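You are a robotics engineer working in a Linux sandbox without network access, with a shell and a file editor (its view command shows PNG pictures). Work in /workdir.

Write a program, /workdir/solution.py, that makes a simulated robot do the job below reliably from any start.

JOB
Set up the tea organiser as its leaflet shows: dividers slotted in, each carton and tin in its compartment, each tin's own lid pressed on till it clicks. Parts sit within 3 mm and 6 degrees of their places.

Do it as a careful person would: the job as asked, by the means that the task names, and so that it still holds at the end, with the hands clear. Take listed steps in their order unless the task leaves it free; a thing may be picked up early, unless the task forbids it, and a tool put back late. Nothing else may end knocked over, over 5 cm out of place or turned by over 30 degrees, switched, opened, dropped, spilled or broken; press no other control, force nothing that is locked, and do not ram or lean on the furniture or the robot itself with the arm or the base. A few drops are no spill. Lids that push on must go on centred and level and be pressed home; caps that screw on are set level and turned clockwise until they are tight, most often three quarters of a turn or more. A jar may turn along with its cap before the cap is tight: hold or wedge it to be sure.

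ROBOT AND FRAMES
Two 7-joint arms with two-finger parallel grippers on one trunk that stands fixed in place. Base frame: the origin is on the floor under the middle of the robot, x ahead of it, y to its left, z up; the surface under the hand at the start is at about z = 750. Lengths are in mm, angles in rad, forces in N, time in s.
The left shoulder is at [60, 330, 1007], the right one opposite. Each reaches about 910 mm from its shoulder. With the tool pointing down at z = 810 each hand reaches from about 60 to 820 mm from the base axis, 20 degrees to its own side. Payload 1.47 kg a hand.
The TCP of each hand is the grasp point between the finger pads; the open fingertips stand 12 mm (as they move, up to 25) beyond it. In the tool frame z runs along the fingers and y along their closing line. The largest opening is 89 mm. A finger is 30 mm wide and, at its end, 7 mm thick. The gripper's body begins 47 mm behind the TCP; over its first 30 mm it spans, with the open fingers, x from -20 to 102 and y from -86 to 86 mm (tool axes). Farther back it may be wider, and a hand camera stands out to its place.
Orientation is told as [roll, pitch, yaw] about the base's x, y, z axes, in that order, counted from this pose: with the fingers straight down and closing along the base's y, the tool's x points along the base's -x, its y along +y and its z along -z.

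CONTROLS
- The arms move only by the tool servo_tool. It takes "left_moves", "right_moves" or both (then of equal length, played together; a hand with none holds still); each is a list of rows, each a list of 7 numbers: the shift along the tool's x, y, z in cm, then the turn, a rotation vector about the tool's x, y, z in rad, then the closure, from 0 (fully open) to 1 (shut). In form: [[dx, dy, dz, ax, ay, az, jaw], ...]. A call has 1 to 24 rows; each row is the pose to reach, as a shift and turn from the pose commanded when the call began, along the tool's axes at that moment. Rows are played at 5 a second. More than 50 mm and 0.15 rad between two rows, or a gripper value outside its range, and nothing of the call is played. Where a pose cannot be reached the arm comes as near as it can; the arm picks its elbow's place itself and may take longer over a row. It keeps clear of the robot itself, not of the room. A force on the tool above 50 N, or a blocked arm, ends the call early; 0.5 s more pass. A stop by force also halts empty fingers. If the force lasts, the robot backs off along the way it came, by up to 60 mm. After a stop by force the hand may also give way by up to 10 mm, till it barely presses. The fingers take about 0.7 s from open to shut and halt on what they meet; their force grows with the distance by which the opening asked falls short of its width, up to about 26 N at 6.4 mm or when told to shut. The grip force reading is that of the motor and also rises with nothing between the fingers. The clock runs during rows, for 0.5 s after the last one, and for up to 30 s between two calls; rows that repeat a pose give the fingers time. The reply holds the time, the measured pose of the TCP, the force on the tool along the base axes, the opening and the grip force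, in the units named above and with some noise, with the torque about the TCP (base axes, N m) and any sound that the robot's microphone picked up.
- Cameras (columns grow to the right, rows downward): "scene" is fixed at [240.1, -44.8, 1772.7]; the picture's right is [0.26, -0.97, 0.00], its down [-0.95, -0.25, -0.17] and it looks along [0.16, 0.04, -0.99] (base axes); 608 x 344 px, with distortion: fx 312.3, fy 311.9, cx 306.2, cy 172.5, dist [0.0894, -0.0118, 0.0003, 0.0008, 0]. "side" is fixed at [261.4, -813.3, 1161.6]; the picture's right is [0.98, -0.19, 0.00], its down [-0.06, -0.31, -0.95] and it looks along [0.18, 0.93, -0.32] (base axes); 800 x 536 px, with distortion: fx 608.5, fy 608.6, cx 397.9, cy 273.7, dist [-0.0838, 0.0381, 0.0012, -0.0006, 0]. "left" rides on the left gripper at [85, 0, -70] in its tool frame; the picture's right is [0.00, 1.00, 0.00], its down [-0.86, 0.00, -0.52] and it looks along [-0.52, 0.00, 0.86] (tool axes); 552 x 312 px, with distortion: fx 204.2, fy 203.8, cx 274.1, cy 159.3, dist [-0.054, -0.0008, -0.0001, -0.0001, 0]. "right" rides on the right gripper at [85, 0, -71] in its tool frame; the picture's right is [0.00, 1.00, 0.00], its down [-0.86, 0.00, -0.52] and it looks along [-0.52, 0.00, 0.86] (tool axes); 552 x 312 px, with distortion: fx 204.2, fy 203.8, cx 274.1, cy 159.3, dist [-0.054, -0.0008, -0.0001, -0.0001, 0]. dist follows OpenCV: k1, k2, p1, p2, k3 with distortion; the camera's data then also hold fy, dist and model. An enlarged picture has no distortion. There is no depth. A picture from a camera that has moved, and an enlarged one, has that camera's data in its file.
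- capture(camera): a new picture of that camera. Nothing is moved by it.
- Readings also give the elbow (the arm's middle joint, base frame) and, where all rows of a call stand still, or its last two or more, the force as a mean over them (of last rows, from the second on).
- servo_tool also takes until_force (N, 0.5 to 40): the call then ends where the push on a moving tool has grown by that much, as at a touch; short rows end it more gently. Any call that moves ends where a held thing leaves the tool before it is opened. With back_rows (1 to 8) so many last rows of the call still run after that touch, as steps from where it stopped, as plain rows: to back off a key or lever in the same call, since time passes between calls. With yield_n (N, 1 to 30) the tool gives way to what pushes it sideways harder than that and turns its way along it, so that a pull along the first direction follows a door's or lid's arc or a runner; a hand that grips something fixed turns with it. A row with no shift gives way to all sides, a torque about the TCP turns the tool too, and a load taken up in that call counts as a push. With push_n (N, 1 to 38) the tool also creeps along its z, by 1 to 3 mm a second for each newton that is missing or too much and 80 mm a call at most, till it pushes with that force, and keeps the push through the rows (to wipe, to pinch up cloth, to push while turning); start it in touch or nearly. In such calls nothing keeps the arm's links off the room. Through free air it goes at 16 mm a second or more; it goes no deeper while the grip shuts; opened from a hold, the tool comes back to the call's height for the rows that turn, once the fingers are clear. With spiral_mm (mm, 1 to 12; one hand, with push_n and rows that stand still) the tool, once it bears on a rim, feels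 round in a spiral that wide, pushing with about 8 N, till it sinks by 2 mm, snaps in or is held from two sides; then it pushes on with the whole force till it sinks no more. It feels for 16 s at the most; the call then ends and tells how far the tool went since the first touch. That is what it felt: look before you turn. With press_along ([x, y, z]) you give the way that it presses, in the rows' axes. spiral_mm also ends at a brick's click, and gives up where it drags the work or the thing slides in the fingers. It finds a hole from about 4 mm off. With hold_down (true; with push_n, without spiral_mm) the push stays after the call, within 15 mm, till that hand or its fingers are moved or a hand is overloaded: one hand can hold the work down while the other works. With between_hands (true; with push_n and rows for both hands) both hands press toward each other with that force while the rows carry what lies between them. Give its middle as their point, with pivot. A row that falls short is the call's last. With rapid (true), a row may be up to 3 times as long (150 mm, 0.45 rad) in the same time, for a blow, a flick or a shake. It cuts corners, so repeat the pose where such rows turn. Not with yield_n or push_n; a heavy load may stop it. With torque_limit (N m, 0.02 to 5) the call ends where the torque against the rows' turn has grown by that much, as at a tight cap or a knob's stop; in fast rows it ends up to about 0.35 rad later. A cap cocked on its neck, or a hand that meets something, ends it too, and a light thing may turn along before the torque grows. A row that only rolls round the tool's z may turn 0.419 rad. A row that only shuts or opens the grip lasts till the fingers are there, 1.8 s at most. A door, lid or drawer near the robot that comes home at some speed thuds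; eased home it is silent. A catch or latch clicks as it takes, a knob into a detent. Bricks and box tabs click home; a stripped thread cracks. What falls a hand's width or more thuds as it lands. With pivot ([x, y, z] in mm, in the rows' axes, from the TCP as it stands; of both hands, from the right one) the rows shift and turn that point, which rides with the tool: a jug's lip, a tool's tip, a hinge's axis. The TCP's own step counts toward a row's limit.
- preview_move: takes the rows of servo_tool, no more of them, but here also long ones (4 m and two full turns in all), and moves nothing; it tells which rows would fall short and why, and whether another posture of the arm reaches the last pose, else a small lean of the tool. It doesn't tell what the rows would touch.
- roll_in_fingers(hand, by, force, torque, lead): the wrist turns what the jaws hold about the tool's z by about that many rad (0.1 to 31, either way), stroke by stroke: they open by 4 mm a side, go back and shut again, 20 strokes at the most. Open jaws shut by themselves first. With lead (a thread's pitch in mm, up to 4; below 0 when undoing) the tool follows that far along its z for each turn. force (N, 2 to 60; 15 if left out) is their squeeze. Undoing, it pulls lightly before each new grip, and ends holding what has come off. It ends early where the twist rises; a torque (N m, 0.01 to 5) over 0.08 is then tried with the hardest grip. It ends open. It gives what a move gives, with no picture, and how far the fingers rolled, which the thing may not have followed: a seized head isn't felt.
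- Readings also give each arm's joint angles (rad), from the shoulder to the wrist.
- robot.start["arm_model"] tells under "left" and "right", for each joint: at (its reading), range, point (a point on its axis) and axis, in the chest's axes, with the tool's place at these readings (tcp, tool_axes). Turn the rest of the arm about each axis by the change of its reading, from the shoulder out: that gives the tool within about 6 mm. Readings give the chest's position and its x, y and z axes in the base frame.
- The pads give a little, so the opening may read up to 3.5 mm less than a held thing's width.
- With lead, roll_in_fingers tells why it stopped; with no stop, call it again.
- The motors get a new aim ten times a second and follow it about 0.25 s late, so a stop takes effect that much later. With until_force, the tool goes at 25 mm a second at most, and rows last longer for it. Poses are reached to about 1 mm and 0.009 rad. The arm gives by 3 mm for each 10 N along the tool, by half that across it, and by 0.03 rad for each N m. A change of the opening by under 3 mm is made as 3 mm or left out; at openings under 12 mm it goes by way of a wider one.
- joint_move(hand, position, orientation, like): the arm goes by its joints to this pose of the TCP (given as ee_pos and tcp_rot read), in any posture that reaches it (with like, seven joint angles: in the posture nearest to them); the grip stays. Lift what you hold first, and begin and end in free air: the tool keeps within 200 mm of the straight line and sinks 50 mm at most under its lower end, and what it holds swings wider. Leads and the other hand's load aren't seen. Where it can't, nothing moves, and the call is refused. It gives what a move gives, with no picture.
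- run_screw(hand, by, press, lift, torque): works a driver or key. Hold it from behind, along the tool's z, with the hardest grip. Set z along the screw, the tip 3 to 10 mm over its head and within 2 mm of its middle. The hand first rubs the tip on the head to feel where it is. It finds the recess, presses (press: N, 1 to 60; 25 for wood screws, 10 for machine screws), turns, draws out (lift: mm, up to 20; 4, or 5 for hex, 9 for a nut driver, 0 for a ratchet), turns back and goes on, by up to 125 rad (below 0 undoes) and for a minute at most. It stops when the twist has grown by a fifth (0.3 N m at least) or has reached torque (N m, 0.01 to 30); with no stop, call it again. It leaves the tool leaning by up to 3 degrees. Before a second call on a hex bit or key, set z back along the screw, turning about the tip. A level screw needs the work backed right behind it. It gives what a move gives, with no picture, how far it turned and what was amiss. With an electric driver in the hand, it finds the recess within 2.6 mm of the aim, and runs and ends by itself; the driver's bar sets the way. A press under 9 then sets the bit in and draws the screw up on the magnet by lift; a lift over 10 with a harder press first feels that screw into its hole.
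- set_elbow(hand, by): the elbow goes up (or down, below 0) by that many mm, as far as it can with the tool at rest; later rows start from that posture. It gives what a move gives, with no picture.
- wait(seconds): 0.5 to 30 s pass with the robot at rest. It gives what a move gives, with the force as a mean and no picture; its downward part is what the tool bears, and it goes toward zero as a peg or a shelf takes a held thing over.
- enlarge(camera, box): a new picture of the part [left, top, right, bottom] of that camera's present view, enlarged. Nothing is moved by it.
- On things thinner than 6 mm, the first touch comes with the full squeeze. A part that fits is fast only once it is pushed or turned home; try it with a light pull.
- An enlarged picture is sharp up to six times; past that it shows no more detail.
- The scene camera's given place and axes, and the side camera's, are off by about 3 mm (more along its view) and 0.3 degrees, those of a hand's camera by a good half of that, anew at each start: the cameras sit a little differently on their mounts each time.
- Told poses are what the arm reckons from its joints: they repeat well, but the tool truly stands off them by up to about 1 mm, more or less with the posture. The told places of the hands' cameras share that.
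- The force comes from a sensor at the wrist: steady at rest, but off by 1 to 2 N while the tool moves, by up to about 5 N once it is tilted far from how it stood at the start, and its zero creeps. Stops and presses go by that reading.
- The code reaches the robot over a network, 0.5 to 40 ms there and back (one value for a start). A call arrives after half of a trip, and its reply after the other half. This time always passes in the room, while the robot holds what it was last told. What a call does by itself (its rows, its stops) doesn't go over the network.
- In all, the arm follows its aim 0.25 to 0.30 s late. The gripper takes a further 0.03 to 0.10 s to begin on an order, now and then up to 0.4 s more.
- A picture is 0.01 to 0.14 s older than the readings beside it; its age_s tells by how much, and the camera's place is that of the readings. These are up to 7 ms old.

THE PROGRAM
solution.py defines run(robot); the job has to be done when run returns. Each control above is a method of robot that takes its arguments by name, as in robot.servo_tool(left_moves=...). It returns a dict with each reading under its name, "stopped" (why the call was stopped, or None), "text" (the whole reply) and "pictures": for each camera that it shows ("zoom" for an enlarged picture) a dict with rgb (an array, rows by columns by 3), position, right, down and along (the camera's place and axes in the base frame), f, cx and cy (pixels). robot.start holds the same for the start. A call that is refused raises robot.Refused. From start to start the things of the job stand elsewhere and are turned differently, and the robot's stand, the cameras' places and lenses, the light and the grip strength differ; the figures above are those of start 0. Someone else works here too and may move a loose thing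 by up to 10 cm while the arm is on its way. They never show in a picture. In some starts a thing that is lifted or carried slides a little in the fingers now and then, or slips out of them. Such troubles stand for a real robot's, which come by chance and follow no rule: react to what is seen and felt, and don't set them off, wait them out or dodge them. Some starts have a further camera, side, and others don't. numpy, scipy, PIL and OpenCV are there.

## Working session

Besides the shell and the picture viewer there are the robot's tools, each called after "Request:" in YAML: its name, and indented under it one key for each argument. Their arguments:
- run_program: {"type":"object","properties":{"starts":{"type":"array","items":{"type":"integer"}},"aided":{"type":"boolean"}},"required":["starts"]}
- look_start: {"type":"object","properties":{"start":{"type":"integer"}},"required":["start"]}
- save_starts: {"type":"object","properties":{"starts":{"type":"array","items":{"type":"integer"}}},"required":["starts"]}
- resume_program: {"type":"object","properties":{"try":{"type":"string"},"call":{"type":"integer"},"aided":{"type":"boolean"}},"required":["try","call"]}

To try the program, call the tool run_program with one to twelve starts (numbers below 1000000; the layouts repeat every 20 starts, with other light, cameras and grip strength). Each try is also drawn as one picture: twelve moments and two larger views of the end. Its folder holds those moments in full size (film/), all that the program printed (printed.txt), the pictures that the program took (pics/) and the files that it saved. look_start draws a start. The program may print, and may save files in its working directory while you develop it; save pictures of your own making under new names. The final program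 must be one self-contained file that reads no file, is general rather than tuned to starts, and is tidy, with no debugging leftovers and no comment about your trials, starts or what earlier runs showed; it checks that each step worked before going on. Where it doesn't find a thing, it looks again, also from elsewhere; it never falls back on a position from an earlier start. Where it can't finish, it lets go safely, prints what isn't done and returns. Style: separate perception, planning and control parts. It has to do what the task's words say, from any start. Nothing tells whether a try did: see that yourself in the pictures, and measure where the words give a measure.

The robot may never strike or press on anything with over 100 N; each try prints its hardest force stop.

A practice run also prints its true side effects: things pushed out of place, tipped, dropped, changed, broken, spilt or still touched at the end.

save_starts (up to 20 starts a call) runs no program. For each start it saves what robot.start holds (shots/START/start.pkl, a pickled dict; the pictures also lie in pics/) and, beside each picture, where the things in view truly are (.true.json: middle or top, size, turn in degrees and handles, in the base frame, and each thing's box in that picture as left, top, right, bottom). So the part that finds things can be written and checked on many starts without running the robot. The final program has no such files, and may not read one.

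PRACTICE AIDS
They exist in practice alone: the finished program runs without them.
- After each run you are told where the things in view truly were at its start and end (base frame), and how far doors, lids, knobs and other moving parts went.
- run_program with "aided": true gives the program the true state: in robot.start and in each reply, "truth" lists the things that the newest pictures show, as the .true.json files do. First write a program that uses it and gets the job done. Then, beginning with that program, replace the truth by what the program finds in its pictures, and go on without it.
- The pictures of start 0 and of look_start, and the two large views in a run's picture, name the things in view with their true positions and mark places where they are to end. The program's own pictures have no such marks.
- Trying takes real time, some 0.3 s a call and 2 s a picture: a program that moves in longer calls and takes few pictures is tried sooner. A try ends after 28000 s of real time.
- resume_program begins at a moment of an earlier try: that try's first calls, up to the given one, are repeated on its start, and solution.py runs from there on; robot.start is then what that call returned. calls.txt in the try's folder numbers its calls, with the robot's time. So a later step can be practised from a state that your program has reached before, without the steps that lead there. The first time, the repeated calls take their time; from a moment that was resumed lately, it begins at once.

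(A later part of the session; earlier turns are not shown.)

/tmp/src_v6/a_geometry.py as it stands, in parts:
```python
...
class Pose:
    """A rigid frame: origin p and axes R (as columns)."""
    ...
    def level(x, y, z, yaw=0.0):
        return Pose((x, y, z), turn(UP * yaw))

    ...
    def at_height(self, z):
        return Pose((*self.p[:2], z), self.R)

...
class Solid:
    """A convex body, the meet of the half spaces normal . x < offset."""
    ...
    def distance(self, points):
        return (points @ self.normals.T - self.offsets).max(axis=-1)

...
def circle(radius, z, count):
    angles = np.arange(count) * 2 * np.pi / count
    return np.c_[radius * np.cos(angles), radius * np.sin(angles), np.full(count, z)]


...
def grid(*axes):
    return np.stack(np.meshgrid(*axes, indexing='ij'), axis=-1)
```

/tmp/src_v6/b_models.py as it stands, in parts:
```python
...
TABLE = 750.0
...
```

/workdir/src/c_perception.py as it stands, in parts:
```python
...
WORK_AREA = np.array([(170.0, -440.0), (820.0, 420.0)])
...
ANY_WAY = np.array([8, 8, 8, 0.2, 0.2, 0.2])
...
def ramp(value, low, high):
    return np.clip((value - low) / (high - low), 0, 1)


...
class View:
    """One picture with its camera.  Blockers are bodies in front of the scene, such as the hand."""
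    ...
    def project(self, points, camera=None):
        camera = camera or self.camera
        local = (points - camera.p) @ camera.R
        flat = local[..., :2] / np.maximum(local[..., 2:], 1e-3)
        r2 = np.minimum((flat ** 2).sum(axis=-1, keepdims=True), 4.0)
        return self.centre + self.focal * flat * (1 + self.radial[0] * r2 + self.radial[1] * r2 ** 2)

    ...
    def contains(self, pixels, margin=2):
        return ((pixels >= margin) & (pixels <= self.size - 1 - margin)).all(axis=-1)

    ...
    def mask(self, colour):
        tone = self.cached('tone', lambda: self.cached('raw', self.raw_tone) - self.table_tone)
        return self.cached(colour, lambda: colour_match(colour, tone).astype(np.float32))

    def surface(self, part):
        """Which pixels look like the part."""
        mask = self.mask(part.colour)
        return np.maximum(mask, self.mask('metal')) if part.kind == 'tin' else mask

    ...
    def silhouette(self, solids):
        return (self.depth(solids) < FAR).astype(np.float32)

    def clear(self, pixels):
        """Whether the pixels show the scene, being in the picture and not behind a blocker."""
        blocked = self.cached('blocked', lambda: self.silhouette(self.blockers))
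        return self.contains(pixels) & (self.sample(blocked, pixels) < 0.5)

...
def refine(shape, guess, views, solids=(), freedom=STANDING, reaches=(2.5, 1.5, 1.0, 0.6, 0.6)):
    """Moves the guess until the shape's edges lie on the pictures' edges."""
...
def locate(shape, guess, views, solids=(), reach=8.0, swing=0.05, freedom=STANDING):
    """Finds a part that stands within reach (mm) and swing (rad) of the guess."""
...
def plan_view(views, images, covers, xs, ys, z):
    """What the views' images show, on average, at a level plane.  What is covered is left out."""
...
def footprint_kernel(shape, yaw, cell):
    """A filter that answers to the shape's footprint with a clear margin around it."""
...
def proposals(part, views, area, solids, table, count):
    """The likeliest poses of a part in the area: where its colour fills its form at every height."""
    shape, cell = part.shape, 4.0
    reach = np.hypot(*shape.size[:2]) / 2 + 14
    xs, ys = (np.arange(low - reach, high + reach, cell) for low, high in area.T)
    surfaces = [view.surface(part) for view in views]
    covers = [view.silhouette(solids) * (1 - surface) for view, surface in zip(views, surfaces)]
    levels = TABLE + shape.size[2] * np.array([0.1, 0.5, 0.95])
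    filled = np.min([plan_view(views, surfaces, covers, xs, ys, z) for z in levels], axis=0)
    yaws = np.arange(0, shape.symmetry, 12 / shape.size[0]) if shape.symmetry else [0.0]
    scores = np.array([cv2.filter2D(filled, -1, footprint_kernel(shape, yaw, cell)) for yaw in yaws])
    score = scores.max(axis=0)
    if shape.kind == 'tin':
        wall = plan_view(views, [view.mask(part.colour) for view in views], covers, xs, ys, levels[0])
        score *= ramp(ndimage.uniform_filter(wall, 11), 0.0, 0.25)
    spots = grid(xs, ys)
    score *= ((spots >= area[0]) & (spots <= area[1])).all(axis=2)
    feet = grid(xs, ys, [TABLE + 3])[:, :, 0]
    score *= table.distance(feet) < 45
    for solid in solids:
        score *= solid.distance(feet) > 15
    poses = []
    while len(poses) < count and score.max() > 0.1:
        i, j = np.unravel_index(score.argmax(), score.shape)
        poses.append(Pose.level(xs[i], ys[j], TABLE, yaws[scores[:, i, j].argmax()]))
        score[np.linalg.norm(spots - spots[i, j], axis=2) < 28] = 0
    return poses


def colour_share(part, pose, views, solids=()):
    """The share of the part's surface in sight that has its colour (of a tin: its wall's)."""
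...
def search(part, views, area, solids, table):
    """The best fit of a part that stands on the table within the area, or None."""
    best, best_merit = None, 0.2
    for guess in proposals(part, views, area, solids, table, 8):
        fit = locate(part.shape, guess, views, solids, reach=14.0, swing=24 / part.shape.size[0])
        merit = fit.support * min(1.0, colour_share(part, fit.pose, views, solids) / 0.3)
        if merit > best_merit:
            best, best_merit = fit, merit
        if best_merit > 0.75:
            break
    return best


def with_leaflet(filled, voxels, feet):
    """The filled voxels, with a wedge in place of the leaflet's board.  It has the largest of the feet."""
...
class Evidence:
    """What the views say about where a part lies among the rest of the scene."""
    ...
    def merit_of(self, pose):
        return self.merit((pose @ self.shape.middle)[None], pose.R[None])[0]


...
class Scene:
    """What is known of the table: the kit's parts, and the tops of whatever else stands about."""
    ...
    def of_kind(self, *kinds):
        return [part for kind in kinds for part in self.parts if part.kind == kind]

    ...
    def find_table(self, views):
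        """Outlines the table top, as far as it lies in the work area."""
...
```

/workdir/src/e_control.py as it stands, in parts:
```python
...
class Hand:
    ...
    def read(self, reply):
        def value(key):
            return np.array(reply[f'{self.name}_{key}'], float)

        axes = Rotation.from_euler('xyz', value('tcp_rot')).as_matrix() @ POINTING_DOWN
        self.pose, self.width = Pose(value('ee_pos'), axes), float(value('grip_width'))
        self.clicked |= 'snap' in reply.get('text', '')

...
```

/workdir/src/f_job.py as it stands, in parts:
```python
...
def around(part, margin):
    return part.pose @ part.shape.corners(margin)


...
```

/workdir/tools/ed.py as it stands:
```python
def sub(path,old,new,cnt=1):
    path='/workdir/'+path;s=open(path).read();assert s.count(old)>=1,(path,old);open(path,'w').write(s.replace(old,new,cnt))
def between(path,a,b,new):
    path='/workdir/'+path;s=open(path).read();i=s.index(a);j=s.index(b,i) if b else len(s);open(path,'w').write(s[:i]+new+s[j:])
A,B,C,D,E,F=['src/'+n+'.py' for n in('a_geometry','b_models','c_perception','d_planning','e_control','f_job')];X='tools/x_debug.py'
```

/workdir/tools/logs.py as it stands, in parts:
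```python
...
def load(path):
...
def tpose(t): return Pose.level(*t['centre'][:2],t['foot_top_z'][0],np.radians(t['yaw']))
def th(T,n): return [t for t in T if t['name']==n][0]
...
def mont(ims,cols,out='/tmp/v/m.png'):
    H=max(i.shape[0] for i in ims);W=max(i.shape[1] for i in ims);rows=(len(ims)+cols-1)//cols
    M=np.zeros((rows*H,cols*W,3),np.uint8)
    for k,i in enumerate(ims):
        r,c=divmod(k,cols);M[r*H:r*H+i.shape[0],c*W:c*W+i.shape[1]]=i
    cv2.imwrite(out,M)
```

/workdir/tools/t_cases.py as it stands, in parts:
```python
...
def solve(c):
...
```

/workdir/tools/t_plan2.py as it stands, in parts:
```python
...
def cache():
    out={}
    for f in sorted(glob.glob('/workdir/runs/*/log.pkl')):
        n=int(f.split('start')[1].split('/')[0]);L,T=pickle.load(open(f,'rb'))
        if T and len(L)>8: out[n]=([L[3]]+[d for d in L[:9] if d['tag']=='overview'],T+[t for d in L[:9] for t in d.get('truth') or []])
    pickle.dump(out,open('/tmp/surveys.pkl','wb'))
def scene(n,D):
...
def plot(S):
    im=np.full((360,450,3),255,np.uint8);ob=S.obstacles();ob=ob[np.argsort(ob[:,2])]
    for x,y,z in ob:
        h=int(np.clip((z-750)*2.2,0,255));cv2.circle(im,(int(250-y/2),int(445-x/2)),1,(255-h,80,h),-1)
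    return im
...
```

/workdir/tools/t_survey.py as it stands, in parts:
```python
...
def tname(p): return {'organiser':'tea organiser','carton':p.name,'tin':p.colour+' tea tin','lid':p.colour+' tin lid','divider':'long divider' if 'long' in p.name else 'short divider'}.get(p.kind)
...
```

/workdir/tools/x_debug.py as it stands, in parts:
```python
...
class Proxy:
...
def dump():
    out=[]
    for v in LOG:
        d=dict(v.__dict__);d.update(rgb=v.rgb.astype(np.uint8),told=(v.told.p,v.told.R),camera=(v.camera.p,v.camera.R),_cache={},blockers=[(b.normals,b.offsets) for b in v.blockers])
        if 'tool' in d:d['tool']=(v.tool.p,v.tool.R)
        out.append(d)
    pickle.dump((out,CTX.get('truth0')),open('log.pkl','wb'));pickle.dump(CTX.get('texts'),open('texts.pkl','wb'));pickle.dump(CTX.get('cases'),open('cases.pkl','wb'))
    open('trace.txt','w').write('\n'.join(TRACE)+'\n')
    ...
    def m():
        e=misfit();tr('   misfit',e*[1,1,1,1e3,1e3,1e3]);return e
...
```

View /tmp/v/m.png

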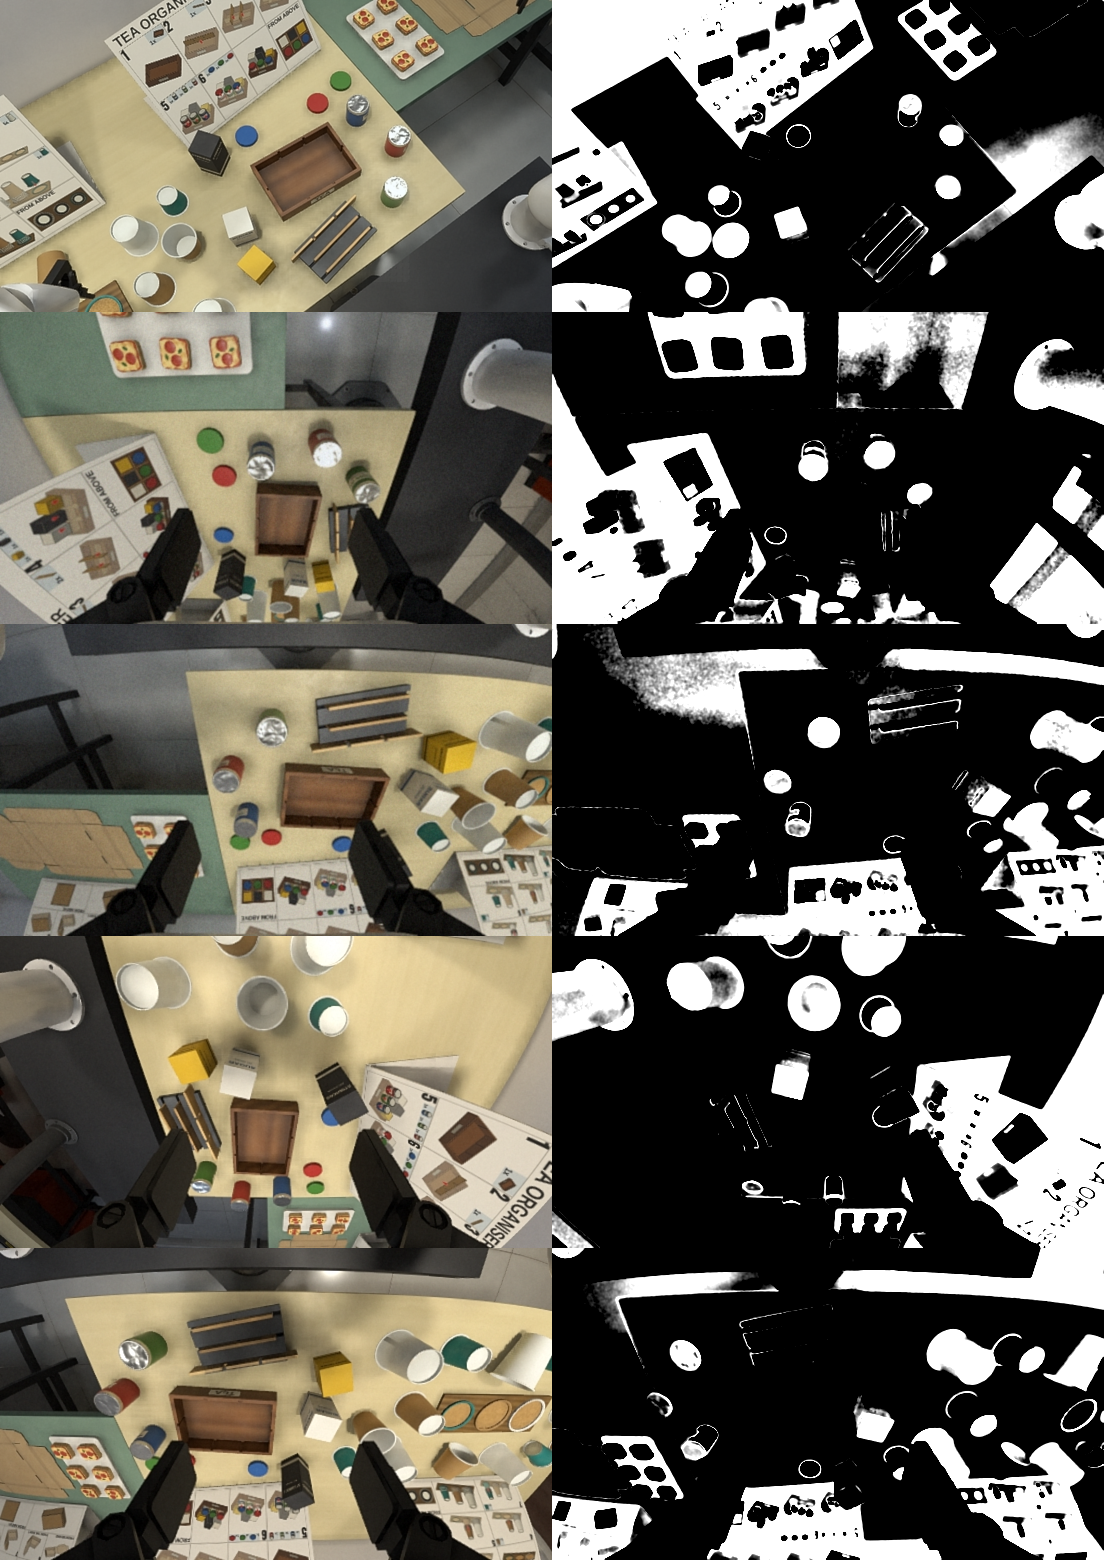

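```bash
cd /workdir && python3 - <<'E'
import sys;sys.path.insert(0,'/workdir/tools')
import t_plan2;t_plan2.cache()
E
cat > tools/t_find.py <<'E'
import sys,time;sys.path.insert(0,'/workdir/tools')
from logs import *
import c_perception as P
from t_survey import tname
def views(L):
    V=[]
    for d in L:
        v=View.__new__(View);v.__dict__.update(d);v._cache={};v.told=Pose(*d['told']);v.camera=Pose(*d['camera']);v.rgb=d['rgb'].astype(np.float32);v.blockers=[Solid(*b) for b in d['blockers']];V.append(v)
    return V
def one(n):
    L,T=pickle.load(open('/tmp/surveys.pkl','rb'))[n];V=views(L);S=Scene();S.find_table(V);out=[];t0=time.time()
    sh=sorted({tuple(t['centre']):t for t in T if t['name']=='short divider'}.values(),key=lambda t:-t['centre'][0])
    for p in [S.organiser]+sorted(S.of_kind('stand','lid','tin','carton'),key=lambda p:p.colour=='white'):
        tp=tpose(sh[0]).at_height(750) if p.kind=='stand' else tpose(th(T,tname(p)))
        solids=S.solids(p);true=(-1,0,0);false=(-1,0,0)
        for k,g in enumerate(proposals(p,V,WORK_AREA,solids,S.table,8)):
            f=locate(p.shape,g,V,solids,reach=14.0,swing=24/p.shape.size[0]);c=min(1,colour_share(p,f.pose,V,solids)/0.3)
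            if np.linalg.norm(f.pose.p-tp.p)<6: true=max(true,(k,f.support,c),key=lambda x:x[1]*x[2]+1e-3*(x[0]>=0))
            else: false=max(false,(k,f.support,c),key=lambda x:x[1]*x[2])
        out.append((p.name,true,false));p.pose=tp
    return n,out,time.time()-t0
if __name__=='__main__':
    from multiprocessing import Pool
    R=Pool(2).map(one,sorted(pickle.load(open('/tmp/surveys.pkl','rb'))),1)
    for i in range(len(R[0][1])):
        name=R[0][1][i][0];t=np.array([r[1][i][1] for r in R]);f=np.array([r[1][i][2] for r in R]);tm,fm=t[:,1]*t[:,2],f[:,1]*f[:,2]
        print('%-17s'%name,'rank max',t[:,0].max(),'true low',[(R[k][0],round(tm[k],2)) for k in np.argsort(tm)[:4]],'med %.2f'%np.median(tm),'false high',[(R[k][0],round(fm[k],2)) for k in np.argsort(-fm)[:3]])
    print(len(R),'time',np.mean([r[2] for r in R]))
E
time python3 tools/t_find.py | sed 's/np.float64//g'
```

```text
organiser         rank max 0.0 true low [(29, (0.71)), (26, (0.73)), (21, (0.75)), (38, (0.76))] med 0.83 false high [(25, (0.71)), (31, (0.66)), (6, (0.65))]
stand             rank max 1.0 true low [(29, (0.65)), (38, (0.74)), (23, (0.77)), (18, (0.79))] med 0.84 false high [(31, (0.74)), (25, (0.72)), (2, (0.71))]
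green lid         rank max 3.0 true low [(26, (0.7)), (29, (0.76)), (9, (0.79)), (35, (0.79))] med 0.85 false high [(32, (0.61)), (2, (0.56)), (12, (0.53))]
red lid           rank max 3.0 true low [(29, (0.73)), (23, (0.75)), (3, (0.78)), (0, (0.79))] med 0.87 false high [(2, (0.61)), (31, (0.61)), (11, (0.61))]
blue lid          rank max 3.0 true low [(23, (0.72)), (27, (0.75)), (11, (0.75)), (34, (0.75))] med 0.83 false high [(25, (0.58)), (24, (0.58)), (2, (0.57))]
green tin         rank max 1.0 true low [(34, (0.45)), (29, (0.64)), (26, (0.66)), (1, (0.7))] med 0.75 false high [(26, (0.53)), (2, (0.49)), (38, (0.49))]
red tin           rank max 0.0 true low [(26, (0.66)), (27, (0.67)), (29, (0.7)), (33, (0.7))] med 0.77 false high [(31, (0.5)), (11, (0.49)), (15, (0.49))]
blue tin          rank max 0.0 true low [(29, (0.67)), (9, (0.7)), (23, (0.73)), (13, (0.73))] med 0.78 false high [(7, (0.51)), (15, (0.48)), (36, (0.48))]
sweetener carton  rank max 0.0 true low [(29, (0.73)), (38, (0.73)), (3, (0.75)), (36, (0.81))] med 0.90 false high [(1, (0.64)), (2, (0.62)), (28, (0.61))]
stirrer carton    rank max 0.0 true low [(18, (0.55)), (29, (0.66)), (5, (0.68)), (25, (0.76))] med 0.88 false high [(4, (0.66)), (7, (0.63)), (24, (0.62))]
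sugar carton      rank max 7.0 true low [(35, (0.0)), (29, (0.65)), (9, (0.73)), (33, (0.77))] med 0.85 false high [(9, (0.68)), (18, (0.66)), (36, (0.65))]
33 time 32.756481900359645
real	9m8.637s
user	17m59.093s
sys	0m3.416s
```

```bash
cd /workdir && cat > tools/t_find2.py <<'E'
import sys,time;sys.path.insert(0,'/workdir/tools')
from t_find import *
def planes(part,views,area,solids):
    shape,cell=part.shape,4.0
    reach=np.hypot(*shape.size[:2])/2+14
    xs,ys=(np.arange(low-reach,high+reach,cell) for low,high in area.T)
    surfaces=[view.surface(part) for view in views]
    covers=[view.silhouette(solids)*(1-surface) for view,surface in zip(views,surfaces)]
    levels=TABLE+shape.size[2]*np.array([0.1,0.5,0.95])
    return xs,ys,np.array([plan_view(views,surfaces,covers,xs,ys,z) for z in levels]),plan_view(views,[view.mask(part.colour) for view in views],covers,xs,ys,levels[0])
def props(part,xs,ys,filled,wall,solids,table,count,area=WORK_AREA):
    shape,cell=part.shape,4.0
    yaws=np.arange(0,shape.symmetry,12/shape.size[0]) if shape.symmetry else [0.0]
    scores=np.array([cv2.filter2D(filled,-1,footprint_kernel(shape,yaw,cell)) for yaw in yaws]);score=scores.max(axis=0)
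    if shape.kind=='tin': score*=ramp(ndimage.uniform_filter(wall,11),0.0,0.25)
    spots=grid(xs,ys);score*=((spots>=area[0])&(spots<=area[1])).all(axis=2)
    feet=grid(xs,ys,[TABLE+3])[:,:,0];score*=table.distance(feet)<45
    for solid in solids: score*=solid.distance(feet)>15
    poses=[]
    while len(poses)<count and score.max()>0.1:
        i,j=np.unravel_index(score.argmax(),score.shape)
        poses.append((score.max(),Pose.level(xs[i],ys[j],TABLE,yaws[scores[:,i,j].argmax()])))
        score[np.linalg.norm(spots-spots[i,j],axis=2)<28]=0
    return poses
VAR={'min':lambda P:P.min(0),'top':lambda P:P[2],'mix':lambda P:(P.min(0)+P[2])/2,'soft':lambda P:P[2]*(0.5+0.5*P.min(0))}
def one(n):
    L,T=pickle.load(open('/tmp/surveys.pkl','rb'))[n];V=views(L);S=Scene();S.find_table(V);out={}
    sh=sorted({tuple(t['centre']):t for t in T if t['name']=='short divider'}.values(),key=lambda t:-t['centre'][0])
    for p in [S.organiser]+sorted(S.of_kind('stand','lid','tin','carton'),key=lambda p:p.colour=='white'):
        tp=tpose(sh[0]).at_height(750) if p.kind=='stand' else tpose(th(T,tname(p)))
        solids=S.solids(p);xs,ys,PL,wall=planes(p,V,WORK_AREA,solids)
        for k,f in VAR.items():
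            ps=props(p,xs,ys,f(PL).astype(np.float32),wall,solids,S.table,12)
            d=[np.linalg.norm(q.p-tp.p) for s,q in ps]
            t=[i for i in range(len(ps)) if d[i]<16]
            out[p.name,k]=(t[0] if t else 99,ps[t[0]][0] if t else 0,max([0]+[s for (s,q),e in zip(ps,d) if e>45]),d[t[0]] if t else 99)
        p.pose=tp
    return n,out
if __name__=='__main__':
    from multiprocessing import Pool
    R=Pool(2).map(one,sorted(pickle.load(open('/tmp/surveys.pkl','rb'))),1)
    for key in R[0][1]:
        a=np.array([r[1][key] for r in R])
        print('%-17s %-5s'%key,'ranks',np.sort(a[:,0])[::-1][:5].astype(int),'true min %.2f med %.2f'%(a[:,1].min(),np.median(a[:,1])),'false max %.2f med %.2f'%(a[:,2].max(),np.median(a[:,2])),'ratio min %.2f'%(a[:,1]/(a[:,2]+1e-3)).min(),'dmax %.0f'%a[a[:,3]<99,3].max())
E
time python3 tools/t_find2.py
```

```text
organiser         min   ranks [0 0 0 0 0] true min 0.69 med 0.74 false max 0.50 med 0.45 ratio min 1.51 dmax 5
organiser         top   ranks [0 0 0 0 0] true min 0.64 med 0.74 false max 0.50 med 0.46 ratio min 1.44 dmax 5
organiser         mix   ranks [0 0 0 0 0] true min 0.66 med 0.75 false max 0.50 med 0.46 ratio min 1.51 dmax 6
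organiser         soft  ranks [0 0 0 0 0] true min 0.63 med 0.72 false max 0.49 med 0.44 ratio min 1.49 dmax 5
stand             min   ranks [1 1 1 0 0] true min 0.32 med 0.43 false max 0.46 med 0.34 ratio min 0.93 dmax 5
stand             top   ranks [1 0 0 0 0] true min 0.38 med 0.48 false max 0.47 med 0.37 ratio min 1.00 dmax 6
stand             mix   ranks [1 0 0 0 0] true min 0.35 med 0.46 false max 0.46 med 0.35 ratio min 0.97 dmax 5
stand             soft  ranks [1 1 1 1 1] true min 0.27 med 0.37 false max 0.47 med 0.31 ratio min 0.85 dmax 5
green lid         min   ranks [0 0 0 0 0] true min 0.71 med 0.87 false max 0.37 med 0.27 ratio min 2.17 dmax 4
green lid         top   ranks [0 0 0 0 0] true min 0.73 med 0.89 false max 0.38 med 0.30 ratio min 2.09 dmax 6
green lid         mix   ranks [0 0 0 0 0] true min 0.71 med 0.87 false max 0.37 med 0.28 ratio min 2.13 dmax 5
green lid         soft  ranks [0 0 0 0 0] true min 0.64 med 0.85 false max 0.28 med 0.21 ratio min 2.59 dmax 5
red lid           min   ranks [0 0 0 0 0] true min 0.72 med 0.88 false max 0.56 med 0.34 ratio min 1.61 dmax 5
red lid           top   ranks [0 0 0 0 0] true min 0.71 med 0.88 false max 0.58 med 0.37 ratio min 1.60 dmax 6
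red lid           mix   ranks [0 0 0 0 0] true min 0.71 med 0.88 false max 0.56 med 0.34 ratio min 1.61 dmax 6
red lid           soft  ranks [0 0 0 0 0] true min 0.63 med 0.85 false max 0.50 med 0.27 ratio min 1.77 dmax 6
blue lid          min   ranks [0 0 0 0 0] true min 0.63 med 0.83 false max 0.58 med 0.33 ratio min 1.35 dmax 4
blue lid          top   ranks [0 0 0 0 0] true min 0.66 med 0.87 false max 0.65 med 0.36 ratio min 1.37 dmax 7
blue lid          mix   ranks [0 0 0 0 0] true min 0.64 med 0.84 false max 0.59 med 0.33 ratio min 1.39 dmax 6
blue lid          soft  ranks [0 0 0 0 0] true min 0.55 med 0.81 false max 0.59 med 0.26 ratio min 1.37 dmax 6
green tin         min   ranks [99  1  1  0  0] true min 0.00 med 0.43 false max 0.00 med 0.00 ratio min 0.00 dmax 12
green tin         top   ranks [0 0 0 0 0] true min 0.24 med 0.59 false max 0.14 med 0.00 ratio min 3.64 dmax 5
green tin         mix   ranks [0 0 0 0 0] true min 0.15 med 0.50 false max 0.00 med 0.00 ratio min 153.87 dmax 5
green tin         soft  ranks [0 0 0 0 0] true min 0.17 med 0.51 false max 0.00 med 0.00 ratio min 169.61 dmax 5
red tin           min   ranks [0 0 0 0 0] true min 0.17 med 0.50 false max 0.21 med 0.12 ratio min 1.09 dmax 7
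red tin           top   ranks [0 0 0 0 0] true min 0.36 med 0.67 false max 0.22 med 0.13 ratio min 1.94 dmax 5
red tin           mix   ranks [0 0 0 0 0] true min 0.28 med 0.58 false max 0.21 med 0.11 ratio min 1.62 dmax 6
red tin           soft  ranks [0 0 0 0 0] true min 0.29 med 0.62 false max 0.21 med 0.11 ratio min 1.76 dmax 5
blue tin          min   ranks [0 0 0 0 0] true min 0.24 med 0.71 false max 0.17 med 0.00 ratio min 1.65 dmax 6
blue tin          top   ranks [0 0 0 0 0] true min 0.21 med 0.68 false max 0.25 med 0.00 ratio min 1.33 dmax 6
blue tin          mix   ranks [0 0 0 0 0] true min 0.22 med 0.70 false max 0.19 med 0.00 ratio min 1.53 dmax 4
blue tin          soft  ranks [0 0 0 0 0] true min 0.24 med 0.74 false max 0.20 med 0.11 ratio min 1.65 dmax 6
sweetener carton  min   ranks [0 0 0 0 0] true min 0.70 med 0.84 false max 0.00 med 0.00 ratio min 695.70 dmax 3
sweetener carton  top   ranks [0 0 0 0 0] true min 0.69 med 0.75 false max 0.46 med 0.41 ratio min 1.58 dmax 4
sweetener carton  mix   ranks [0 0 0 0 0] true min 0.75 med 0.79 false max 0.23 med 0.21 ratio min 3.28 dmax 3
sweetener carton  soft  ranks [0 0 0 0 0] true min 0.78 med 0.84 false max 0.23 med 0.21 ratio min 3.61 dmax 4
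stirrer carton    min   ranks [0 0 0 0 0] true min 0.59 med 0.78 false max 0.39 med 0.26 ratio min 1.66 dmax 7
stirrer carton    top   ranks [0 0 0 0 0] true min 0.60 med 0.70 false max 0.57 med 0.34 ratio min 1.19 dmax 4
stirrer carton    mix   ranks [0 0 0 0 0] true min 0.63 med 0.73 false max 0.35 med 0.24 ratio min 1.81 dmax 6
stirrer carton    soft  ranks [0 0 0 0 0] true min 0.66 med 0.74 false max 0.38 med 0.23 ratio min 1.84 dmax 6
sugar carton      min   ranks [8 7 6 5 4] true min 0.28 med 0.54 false max 0.72 med 0.65 ratio min 0.54 dmax 15
sugar carton      top   ranks [9 9 7 6 6] true min 0.36 med 0.71 false max 0.86 med 0.82 ratio min 0.49 dmax 11
sugar carton      mix   ranks [5 4 4 3 3] true min 0.41 med 0.62 false max 0.69 med 0.66 ratio min 0.60 dmax 9
sugar carton      soft  ranks [3 3 2 2 2] true min 0.44 med 0.66 false max 0.74 med 0.71 ratio min 0.62 dmax 9
real	2m49.788s
user	5m29.060s
sys	0m0.870s
```

```bash
cd /workdir && cat > /tmp/e2.py <<'E'
import sys;sys.path.insert(0,'/workdir/tools')
from ed import *
sub(C,'''    """The likeliest poses of a part in the area: where its colour fills its form at every height."""
''','''    """The likeliest poses of a part in the area: where its colour fills its form, above all its top.
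    Its walls count less, since they take on the tint of what lies around."""
''')
sub(C,'''    filled = np.min([plan_view(views, surfaces, covers, xs, ys, z) for z in levels], axis=0)
''','''    layers = [plan_view(views, surfaces, covers, xs, ys, z) for z in levels]
    filled = layers[-1] * (1 + np.min(layers, axis=0)) / 2
''')
E
python3 /tmp/e2.py; cat > tools/t_find3.py <<'E'
import sys,time;sys.path.insert(0,'/workdir/tools')
from t_find2 import *
def one(n):
    L,T=pickle.load(open('/tmp/surveys.pkl','rb'))[n];V=views(L);S=Scene();S.find_table(V);out={}
    sh=sorted({tuple(t['centre']):t for t in T if t['name']=='short divider'}.values(),key=lambda t:-t['centre'][0])
    for p in [S.organiser]+sorted(S.of_kind('stand','lid','tin','carton'),key=lambda p:p.colour=='white'):
        tp=tpose(sh[0]).at_height(750) if p.kind=='stand' else tpose(th(T,tname(p)))
        solids=S.solids(p);xs,ys,PL,wall=planes(p,V,WORK_AREA,solids);rows=[]
        for s,g in props(p,xs,ys,VAR['soft'](PL).astype(np.float32),wall,solids,S.table,8):
            f=locate(p.shape,g,V,solids,reach=14.0,swing=24/p.shape.size[0])
            rows.append((s,f.support,colour_share(p,f.pose,V,solids),np.linalg.norm(f.pose.p-tp.p),*f.pose.p[:2],f.count))
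        out[p.name]=np.array(rows);p.pose=tp
    return n,out
if __name__=='__main__':
    from multiprocessing import Pool
    pickle.dump(Pool(2).map(one,sorted(pickle.load(open('/tmp/surveys.pkl','rb'))),1),open('/tmp/cands.pkl','wb'))
E
time python3 tools/t_find3.py; cat > /tmp/a1.py <<'E'
import pickle,numpy as np
R=pickle.load(open('/tmp/cands.pkl','rb'))
for nm,M in (('sup',lambda a:a[:,1]*np.minimum(1,a[:,2]/0.3)),('sup*score^.3',lambda a:a[:,1]*np.minimum(1,a[:,2]/0.3)*(a[:,0]/a[0,0])**0.3)):
  print(nm)
  for name in R[0][1]:
    out=[]
    for n,o in R:
        a=o[name];m=M(a);t=a[:,3]<6;out.append((round(float(m[t].max(initial=0)-m[~t].max(initial=0)),2),n,round(float(m[t].max(initial=0)),2)))
    print('  %-17s'%name,sorted(out)[:5])
E
python3 /tmp/a1.py
```

```text
sup
  organiser         [(0.16, 31, 0.81), (0.17, 7, 0.8), (0.17, 18, 0.79), (0.17, 25, 0.88), (0.18, 26, 0.74)]
  stand             [(0.1, 29, 0.65), (0.11, 38, 0.74), (0.12, 25, 0.84), (0.17, 2, 0.88), (0.18, 5, 0.82)]
  green lid         [(0.27, 26, 0.7), (0.29, 32, 0.92), (0.3, 2, 0.9), (0.33, 21, 0.84), (0.33, 23, 0.8)]
  red lid           [(0.27, 26, 0.82), (0.29, 38, 0.84), (0.3, 31, 0.89), (0.31, 5, 0.82), (0.31, 11, 0.91)]
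  blue lid          [(0.21, 11, 0.75), (0.21, 23, 0.72), (0.28, 27, 0.75), (0.29, 2, 0.9), (0.31, 3, 0.75)]
  green tin         [(0.26, 6, 0.71), (0.26, 23, 0.73), (0.27, 7, 0.74), (0.29, 15, 0.77), (0.29, 26, 0.64)]
  red tin           [(0.17, 27, 0.67), (0.19, 26, 0.66), (0.27, 29, 0.7), (0.29, 7, 0.73), (0.31, 1, 0.72)]
  blue tin          [(0.16, 27, 0.77), (0.26, 23, 0.73), (0.28, 28, 0.76), (0.28, 36, 0.78), (0.3, 5, 0.79)]
  sweetener carton  [(0.09, 29, 0.72), (0.23, 1, 0.87), (0.23, 38, 0.73), (0.25, 3, 0.75), (0.27, 21, 0.85)]
  stirrer carton    [(0.26, 7, 0.88), (0.26, 24, 0.91), (0.28, 0, 0.83), (0.28, 4, 0.94), (0.29, 6, 0.88)]
  sugar carton      [(0.08, 9, 0.73), (0.11, 29, 0.65), (0.13, 36, 0.78), (0.19, 18, 0.84), (0.29, 27, 0.82)]
sup*score^.3
  organiser         [(0.2, 31, 0.81), (0.21, 29, 0.71), (0.22, 18, 0.79), (0.22, 25, 0.88), (0.23, 7, 0.8)]
  stand             [(0.16, 29, 0.65), (0.18, 38, 0.74), (0.2, 25, 0.84), (0.24, 2, 0.88), (0.25, 5, 0.82)]
  green lid         [(0.41, 26, 0.7), (0.47, 2, 0.9), (0.47, 23, 0.8), (0.47, 32, 0.92), (0.47, 38, 0.84)]
  red lid           [(0.41, 7, 0.86), (0.43, 5, 0.82), (0.43, 26, 0.82), (0.44, 2, 0.92), (0.45, 35, 0.83)]
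  blue lid          [(0.35, 23, 0.72), (0.35, 27, 0.75), (0.38, 11, 0.75), (0.41, 7, 0.82), (0.42, 3, 0.75)]
  green tin         [(0.42, 6, 0.71), (0.42, 26, 0.64), (0.44, 23, 0.73), (0.45, 7, 0.74), (0.47, 2, 0.79)]
  red tin           [(0.34, 27, 0.67), (0.37, 26, 0.66), (0.38, 3, 0.73), (0.4, 29, 0.7), (0.44, 9, 0.76)]
  blue tin          [(0.33, 27, 0.77), (0.42, 23, 0.73), (0.44, 28, 0.76), (0.45, 5, 0.79), (0.46, 3, 0.74)]
  sweetener carton  [(0.33, 29, 0.72), (0.4, 38, 0.73), (0.41, 3, 0.75), (0.42, 1, 0.87), (0.44, 21, 0.85)]
  stirrer carton    [(0.39, 29, 0.71), (0.4, 0, 0.83), (0.43, 7, 0.88), (0.45, 9, 0.77), (0.45, 24, 0.91)]
  sugar carton      [(0.09, 9, 0.69), (0.16, 29, 0.64), (0.17, 36, 0.75), (0.2, 18, 0.83), (0.26, 27, 0.73)]
real	8m22.120s
user	16m15.389s
sys	0m1.545s
```

```bash
cd /workdir && cat > /tmp/a2.py <<'E'
import sys,glob;sys.path.insert(0,'/workdir/tools')
from logs import *
from t_survey import tname
S=Scene();white=[p for p in S.parts if p.colour=='white'][0]
def one(f):
    V,T=load(f);out=[]
    groups=[];cur=[]
    for v in V:
        if v.tag=='look_around':
            cur.append(v)
            if len(cur)==3: groups.append(cur);cur=[]
        if v.tag=='watch': groups.append([v])
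    for g in groups:
        things={(t['name'],tuple(t['centre'])):t for v in g for t in (v.truth or [])}
        for t in things.values():
            if t.get('tilt',0)>2 or abs(t['foot_top_z'][0]-750)>1.5: continue
            c=np.array(t['centre'],float)
            if not all(v.contains(v.project(c),25) and v.clear(v.project(c[None]))[0] for v in g): continue
            if 'cup' in t['name']:
                best=max((locate(white.shape,Pose.level(*c[:2],750,y),g,(),14.0,0.4) for y in (0,0.8)),key=lambda f:f.support)
                out.append(('cup',len(g),best.support,colour_share(white,best.pose,g),f[14:26],g[0].call))
            else:
                ps=[p for p in S.parts if p.kind in('tin','lid','carton') and tname(p)==t['name']]
                if not ps: continue
                if len(g)==1 and np.linalg.norm(g[0].project(c)-g[0].centre*0-g[0].size/2)>40: continue
                if len(g)==3 and ps[0].colour!='white': continue
                p=ps[0];fit=locate(p.shape,tpose(t),g,(),8.0,0.3)
                out.append((p.name if p.kind=='carton' else p.kind,len(g),fit.support,colour_share(p,fit.pose,g),f[14:26],g[0].call))
    return out
if __name__=='__main__':
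    from multiprocessing import Pool
    R=sum(Pool(2).map(one,sorted(glob.glob('/workdir/runs/02[2-9]*/log.pkl')+glob.glob('/workdir/runs/03*/log.pkl')),1),[])
    pickle.dump(R,open('/tmp/a2.pkl','wb'))
    for k in sorted({r[:2] for r in R}):
        a=np.array([r[2] for r in R if r[:2]==k]);print(k,len(a),np.percentile(a,[0,1,5,25,50,75,95,100]).round(2))
E
time python3 /tmp/a2.py
```

```text
multiprocessing.pool.RemoteTraceback: 
"""
Traceback (most recent call last):
  File "/tmp/a2.py", line 16, in one
    if t.get('tilt',0)>2 or abs(t['foot_top_z'][0]-750)>1.5: continue
                                ~^^^^^^^^^^^^^^
KeyError: 'foot_top_z'
"""

The above exception was the direct cause of the following exception:

Traceback (most recent call last):
  File "/tmp/a2.py", line 32, in <module>
    R=sum(Pool(2).map(one,sorted(glob.glob('/workdir/runs/02[2-9]*/log.pkl')+glob.glob('/workdir/runs/03*/log.pkl')),1),[])
          ~~~~~~~~~~~^^^^^^^^^^^^^^^^^^^^^^^^^^^^^^^^^^^^^^^^^^^^^^^^^^^^^^^^^^^^^^^^^^^^^^^^^^^^^^^^^^^^^^^^^^^^^^^^^^
KeyError: 'foot_top_z'

real	1m51.812s
user	3m26.574s
sys	0m11.371s
```

```bash
cd /workdir && sed -i "s/if t.get('tilt',0)>2 or/if 'foot_top_z' not in t or t.get('tilt',0)>2 or/" /tmp/a2.py && time python3 /tmp/a2.py
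```

```text
('cup', 1) 2 [0.27 0.28 0.28 0.32 0.36 0.4  0.44 0.44]
('cup', 3) 20 [0.28 0.28 0.29 0.32 0.36 0.37 0.39 0.39]
('lid', 1) 219 [0.58 0.78 0.85 0.93 0.96 0.98 1.   1.  ]
('stirrer carton', 1) 89 [0.93 0.93 0.95 0.98 0.99 1.   1.   1.  ]
('sugar carton', 1) 99 [0.84 0.89 0.92 0.97 0.98 0.99 1.   1.  ]
('sugar carton', 3) 43 [0.79 0.8  0.83 0.88 0.91 0.92 0.94 0.96]
('sweetener carton', 1) 101 [0.77 0.89 0.94 0.99 1.   1.   1.   1.  ]
('tin', 1) 481 [0.65 0.68 0.75 0.88 0.91 0.94 0.96 0.99]
real	2m13.014s
user	4m10.744s
sys	0m7.533s
```

```bash
cd /workdir && cat tools/t_cases.py
```

```text
import sys,time,glob;sys.path.insert(0,'/workdir/tools')
from t_any import *
def truth_of(T,part,near):
    w=part.name.split();ts=[t for t in T or [] if (part.kind=='divider' and ' '.join(w[-2:]) in t['name']) or (part.kind!='divider' and w[0] in t['name'] and t['name'].endswith(w[-1]))]
    return min(ts,key=lambda t:np.linalg.norm(t['centre']-near)) if ts else None
def collect():
    out=[]
    for f in sorted(glob.glob('/workdir/runs/*/cases.pkl')):
        cs=pickle.load(open(f,'rb'))
        if not cs: continue
        L,_=pickle.load(open(f.replace('cases','log'),'rb'))
        for c in cs:
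            if c['part'] in('organiser','stand') or not c['truth']: continue
            c['views']=[d for d in L if d['call'] in c['calls'] and d['tag'] in('look_around','overview')];c['id']=f.split('/')[-2]+':%d'%max(c['calls']);out.append(c)
    pickle.dump(out,open('/tmp/cases.pkl','wb'));print(len(out))
def build(c):
    S=Scene();V=[]
    for p in S.parts: p.pose=c['poses'][p.name] and Pose(*c['poses'][p.name])
    by={p.name:p for p in S.parts}
    for p in S.parts: p.holder=by.get(c['holders'][p.name])
    S.table=Solid(*c['table']);S.clutter=c['clutter']
    for d in c['views']:
        v=View.__new__(View);v.__dict__.update(d);v._cache={};v.told=Pose(*d['told']);v.camera=Pose(*d['camera']);v.rgb=d['rgb'].astype(np.float32);v.blockers=[Solid(*b) for b in d['blockers']];V.append(v)
    return S,by[c['part']],V
def solve(c):
    S,p,V=build(c);t0=time.time()
    pose=search_any_way(p,V,c['area'],S,[p.pose,p.home.pose@p.place])
    m=(pose or p.pose)@p.shape.middle;t=truth_of(c['truth'],p,m)
    inside=t and ((np.array(t['centre'][:2])>c['area'][0]-15)&(np.array(t['centre'][:2])<c['area'][1]+15)).all()
    if pose is None: return pose,not inside,'%s %s NONE inside=%s'%(c['id'],p.name,inside)
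    if t is None: return pose,False,'%s %s no truth, found %s'%(c['id'],p.name,m.round(0))
    e=m-t['centre'];tilt=np.degrees(np.arccos(np.clip(pose.R[2,2],-1,1)))
    return pose,np.linalg.norm(e)<2.5 and abs(tilt-t['tilt'])<4,'%s %s err %s tilt %.0f/%d top %.0f yaw %d %.0fs'%(c['id'],p.name,e.round(1),tilt,t['tilt'],np.degrees(np.arctan2(pose.R[1,2],pose.R[0,2])),t['yaw'],time.time()-t0)
def cases(*keys): return [c for c in pickle.load(open('/tmp/cases.pkl','rb')) if not keys or any(k in c['id']+' '+c['part'] for k in keys)]
def one(c): return solve(c)[1:]
if __name__=='__main__':
    if sys.argv[1:]==['collect']: collect();sys.exit()
    from multiprocessing import Pool
    allp='-a' in sys.argv;cs=cases(*[a for a in sys.argv[1:] if a!='-a']);R=Pool(2).map(one,cs,1)
    for ok,s in R:
        if allp or not ok: print('  ' if ok else 'XX',s)
    print(sum(ok for ok,_ in R),'of',len(R))
```

```bash
cd /workdir && cat > /tmp/e3.py <<'E'
import sys;sys.path.insert(0,'/workdir/tools')
from ed import *
sub(C,'''    """The likeliest poses of a part in the area: where its colour fills its form, above all its top.
    Its walls count less, since they take on the tint of what lies around."""
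''','''    """Scores and poses of a part in the area, the best first: where its colour fills its form.
    Its walls count less than its top, since they take on the tint of what lies around."""
''')
sub(C,'''    poses = []
    while len(poses) < count and score.max() > 0.1:
        i, j = np.unravel_index(score.argmax(), score.shape)
        poses.append(Pose.level(xs[i], ys[j], TABLE, yaws[scores[:, i, j].argmax()]))
        score[np.linalg.norm(spots - spots[i, j], axis=2) < 28] = 0
    return poses
''','''    found = []
    while len(found) < count and score.max() > 0.1:
        i, j = np.unravel_index(score.argmax(), score.shape)
        found.append((score[i, j], Pose.level(xs[i], ys[j], TABLE, yaws[scores[:, i, j].argmax()])))
        score[np.linalg.norm(spots - spots[i, j], axis=2) < 28] = 0
    return found
''')
sub(C,'''    best, best_merit = None, 0.2
    for guess in proposals(part, views, area, solids, table, 8):
        fit = locate(part.shape, guess, views, solids, reach=14.0, swing=24 / part.shape.size[0])
        merit = fit.support * min(1.0, colour_share(part, fit.pose, views, solids) / 0.3)
        if merit > best_merit:
            best, best_merit = fit, merit
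        if best_merit > 0.75:
            break
    return best
''','''    best, best_merit = None, 0.2
    guesses = proposals(part, views, area, solids, table, 8)
    for score, guess in guesses:
        weight = (score / guesses[0][0]) ** 0.3
        if best_merit > min(0.8, 0.95 * weight):
            break
        fit = locate(part.shape, guess, views, solids, reach=14.0, swing=24 / part.shape.size[0])
        merit = weight * fit.support * min(1.0, colour_share(part, fit.pose, views, solids) / 0.3)
        if merit > best_merit:
            best, best_merit = fit, merit
    return best
''')
sub('/workdir/tools/t_cases.py','''def one(c): return solve(c)[1:]
''','''import c_perception as CP
LAST={}
_ei=CP.Evidence.__init__
def ei(s,*a): _ei(s,*a);LAST['e']=s;LAST['solids']=a[3].solids(a[0])
CP.Evidence.__init__=ei
def one(c):
    pose,ok,s=solve(c);e=LAST['e']
    if pose is None: return ok,s
    f=refine(e.shape,pose,e.views,LAST['solids'],ANY_WAY,(0.6,0.6));return ok,s+' SUP %.2f n %d MER %.2f nv %d'%(f.support,f.count,e.merit_of(pose),len(e.views))
''')
E
python3 /tmp/e3.py && python3 tools/t_cases.py collect && (timeout 3000 python3 tools/t_cases.py -a > /tmp/cases_out.txt 2>&1; tail -1 /tmp/cases_out.txt)
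```

```text
Traceback (most recent call last):
  File "/tmp/e3.py", line 42, in <module>
    sub('/workdir/tools/t_cases.py','''def one(c): return solve(c)[1:]
    ~~~^^^^^^^^^^^^^^^^^^^^^^^^^^^^^^^^^^^^^^^^^^^^^^^^^^^^^^^^^^^^^^^
  File "/workdir/tools/ed.py", line 2, in sub
    path='/workdir/'+path;s=open(path).read();assert s.count(old)>=1,(path,old);open(path,'w').write(s.replace(old,new,cnt))
                            ~~~~^^^^^^
FileNotFoundError: [Errno 2] No such file or directory: '/workdir//workdir/tools/t_cases.py'
```

```bash
cd /workdir && python3 - <<'E'
s=open('/tmp/e3.py').read()
s=s[:s.index("sub(C,")]+s[s.index("sub('/workdir/tools/t_cases.py'"):].replace("'/workdir/tools/t_cases.py'","'tools/t_cases.py'")
exec(s)
E
python3 tools/t_cases.py collect && (timeout 3000 python3 tools/t_cases.py -a > /tmp/cases_out.txt 2>&1; tail -1 /tmp/cases_out.txt)
```

```text
229
Still running in the background as job /tmp/bash_jobs.1000/d7f423e4224f (pid 20566).
```

```bash
cd /workdir && tail -1 /tmp/cases_out.txt; echo BAD; grep '^XX' /tmp/cases_out.txt | sed 's/ top.*yaw [-0-9]*//' | cut -c4-140; echo LOW GOOD; grep -v '^XX' /tmp/cases_out.txt | grep SUP | awk '{for(i=1;i<=NF;i++) if($i=="SUP") print $(i+1),$0}' | sort -n | head -12 | sed 's/ top.*yaw [-0-9]*//' | cut -c1-140
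```

```text
204 of 229
BAD
026_start2:624 red lid err [ 0.2 -0.2 -1.9] tilt 11/15 7s SUP 0.88 n 347 MER 1.28 nv 3
027_start0:374 red tin err [ 0.7 -3.5  7.3] tilt 40/90 5s SUP 0.47 n 618 MER 0.40 nv 3
027_start0:390 red tin err [-2.2 -6.5  3.6] tilt 48/90 4s SUP 0.43 n 607 MER 0.34 nv 3
027_start4:501 red lid err [-1.1  0.5  0.7] tilt 180/0 9s SUP 0.87 n 180 MER 0.96 nv 3
028_start30:451 red lid err [ 1.6 -0.8 -1.4] tilt 171/166 8s SUP 0.85 n 158 MER 0.94 nv 3
029_start30:183 sugar carton err [ 14.4   0.7 -11.7] tilt 95/0 7s SUP 0.36 n 396 MER 0.54 nv 3
029_start30:190 sugar carton err [ 82.5 -29.3  23.7] tilt 25/0 7s SUP 0.40 n 410 MER 0.57 nv 3
029_start30:197 sugar carton err [13.1  0.6  4. ] tilt 52/0 8s SUP 0.28 n 373 MER 0.54 nv 3
029_start30:204 sugar carton err [ 94.7 -27.5   6.5] tilt 17/0 9s SUP 0.41 n 410 MER 0.45 nv 3
029_start30:218 sugar carton err [15.5  0.5  3.2] tilt 71/0 7s SUP 0.41 n 376 MER 0.60 nv 3
029_start30:225 sugar carton err [ 14.3   4.1 -12.8] tilt 93/0 7s SUP 0.36 n 399 MER 0.58 nv 3
029_start30:232 sugar carton err [ 13.    1.6 -10.2] tilt 90/0 7s SUP 0.38 n 382 MER 0.60 nv 3
029_start30:239 sugar carton err [15.9 -1.1 -0.8] tilt 86/0 9s SUP 0.42 n 381 MER 0.51 nv 3
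032_start35:192 sugar carton err [-124.4  149.     0. ] tilt 0/0 20s SUP 0.41 n 454 MER 0.23 nv 7
032_start35:199 sugar carton err [-128.1  152.    -3.5] tilt 10/0 7s SUP 0.42 n 432 MER 0.50 nv 3
032_start35:216 sugar carton err [-62.5 105.2   3.1] tilt 6/0 8s SUP 0.39 n 366 MER 0.41 nv 3
032_start35:231 sugar carton err [-61.6 105.3  -4.1] tilt 6/0 7s SUP 0.43 n 366 MER 0.41 nv 3
032_start35:246 sugar carton err [-60.4 104.6  -4.3] tilt 7/0 8s SUP 0.46 n 364 MER 0.37 nv 3
032_start35:261 sugar carton err [-58.5 102.3  -4.2] tilt 6/0 9s SUP 0.42 n 364 MER 0.36 nv 3
032_start35:276 sugar carton err [-55.6  98.5  -4. ] tilt 7/0 8s SUP 0.47 n 366 MER 0.36 nv 3
032_start35:291 sugar carton err [-54.   96.2  -3.5] tilt 7/0 8s SUP 0.48 n 366 MER 0.40 nv 3
032_start35:307 sugar carton err [-52.9  94.5  -3.5] tilt 9/0 8s SUP 0.46 n 357 MER 0.40 nv 3
032_start35:323 sugar carton err [-50.8  92.8  -3.7] tilt 8/0 8s SUP 0.49 n 362 MER 0.30 nv 3
032_start35:339 sugar carton err [-48.2  89.6   2.3] tilt 5/0 8s SUP 0.39 n 366 MER 0.31 nv 3
032_start35:356 sugar carton err [-46.7  88.1   2.4] tilt 5/0 6s SUP 0.40 n 366 MER 0.29 nv 3
LOW GOOD
0.52    029_start30:169 sugar carton err [-1.7  0.4  0. ] tilt 0/0 10s SUP 0.52 n 432 MER 0.59 nv 3
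0.55    027_start0:405 red tin err [ 1.3 -1.9  0.1] tilt 90/90 3s SUP 0.55 n 359 MER 0.24 nv 3
0.67    027_start5:307 red tin err [ 0.2  0.7 -1.8] tilt 53/50 7s SUP 0.67 n 612 MER 0.39 nv 3
0.73    027_start1:288 green tin err [-0.8  0.5  0. ] tilt 0/0 7s SUP 0.73 n 698 MER 0.50 nv 3
0.74    026_start2:388 green tin err [-0.8  0.2  0.8] tilt 0/0 7s SUP 0.74 n 696 MER 0.59 nv 3
0.74    027_start0:445 red tin err [-0.5  0.   0. ] tilt 0/0 5s SUP 0.74 n 699 MER 0.59 nv 3
0.75    030_start24:279 blue tin err [-0.3  0.6  0. ] tilt 0/0 6s SUP 0.75 n 698 MER 0.57 nv 3
0.77    026_start2:638 red lid err [-0.8 -0.1  0.4] tilt 16/15 7s SUP 0.77 n 366 MER 1.22 nv 3
0.77    027_start0:426 red tin err [0.8 0.1 0. ] tilt 90/90 5s SUP 0.77 n 524 MER 0.35 nv 3
0.78    024_start1:211 right short divider err [ 0.1 -0.3  0. ] tilt 0/0 9s SUP 0.78 n 398 MER 0.18 nv 3
0.78    026_start2:246 sugar carton err [ 0.2 -0.4  0. ] tilt 0/0 7s SUP 0.78 n 432 MER 0.53 nv 3
0.78    027_start0:264 green tin err [ 0.3 -0.6 -1.7] tilt 90/90 5s SUP 0.78 n 532 MER 0.69 nv 3
```

```bash
cd /workdir && cat > /tmp/v2.py <<'E'
import sys;sys.path.insert(0,'/workdir/tools')
from t_plan2 import *
D=pickle.load(open('/tmp/surveys.pkl','rb'));ims=[]
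for n in (35,34,36,38,25,28):
    S=scene(n,D);im=cv2.resize(plot(S),None,fx=1.3,fy=1.3)
    for t in {tuple(t['centre']):t for t in D[n][1] if 'cup' in t['name']}.values():
        cv2.circle(im,(int(1.3*(250-t['centre'][1]/2)),int(1.3*(445-t['centre'][0]/2))),int(1.3*t['size'][0]/4),(0,160,0),1)
    cv2.putText(im,str(n),(5,20),0,0.7,(0,0,0),2);ims.append(im[:460,:520])
mont(ims,3)
E
python3 /tmp/v2.py
```

```text
(no output)
```

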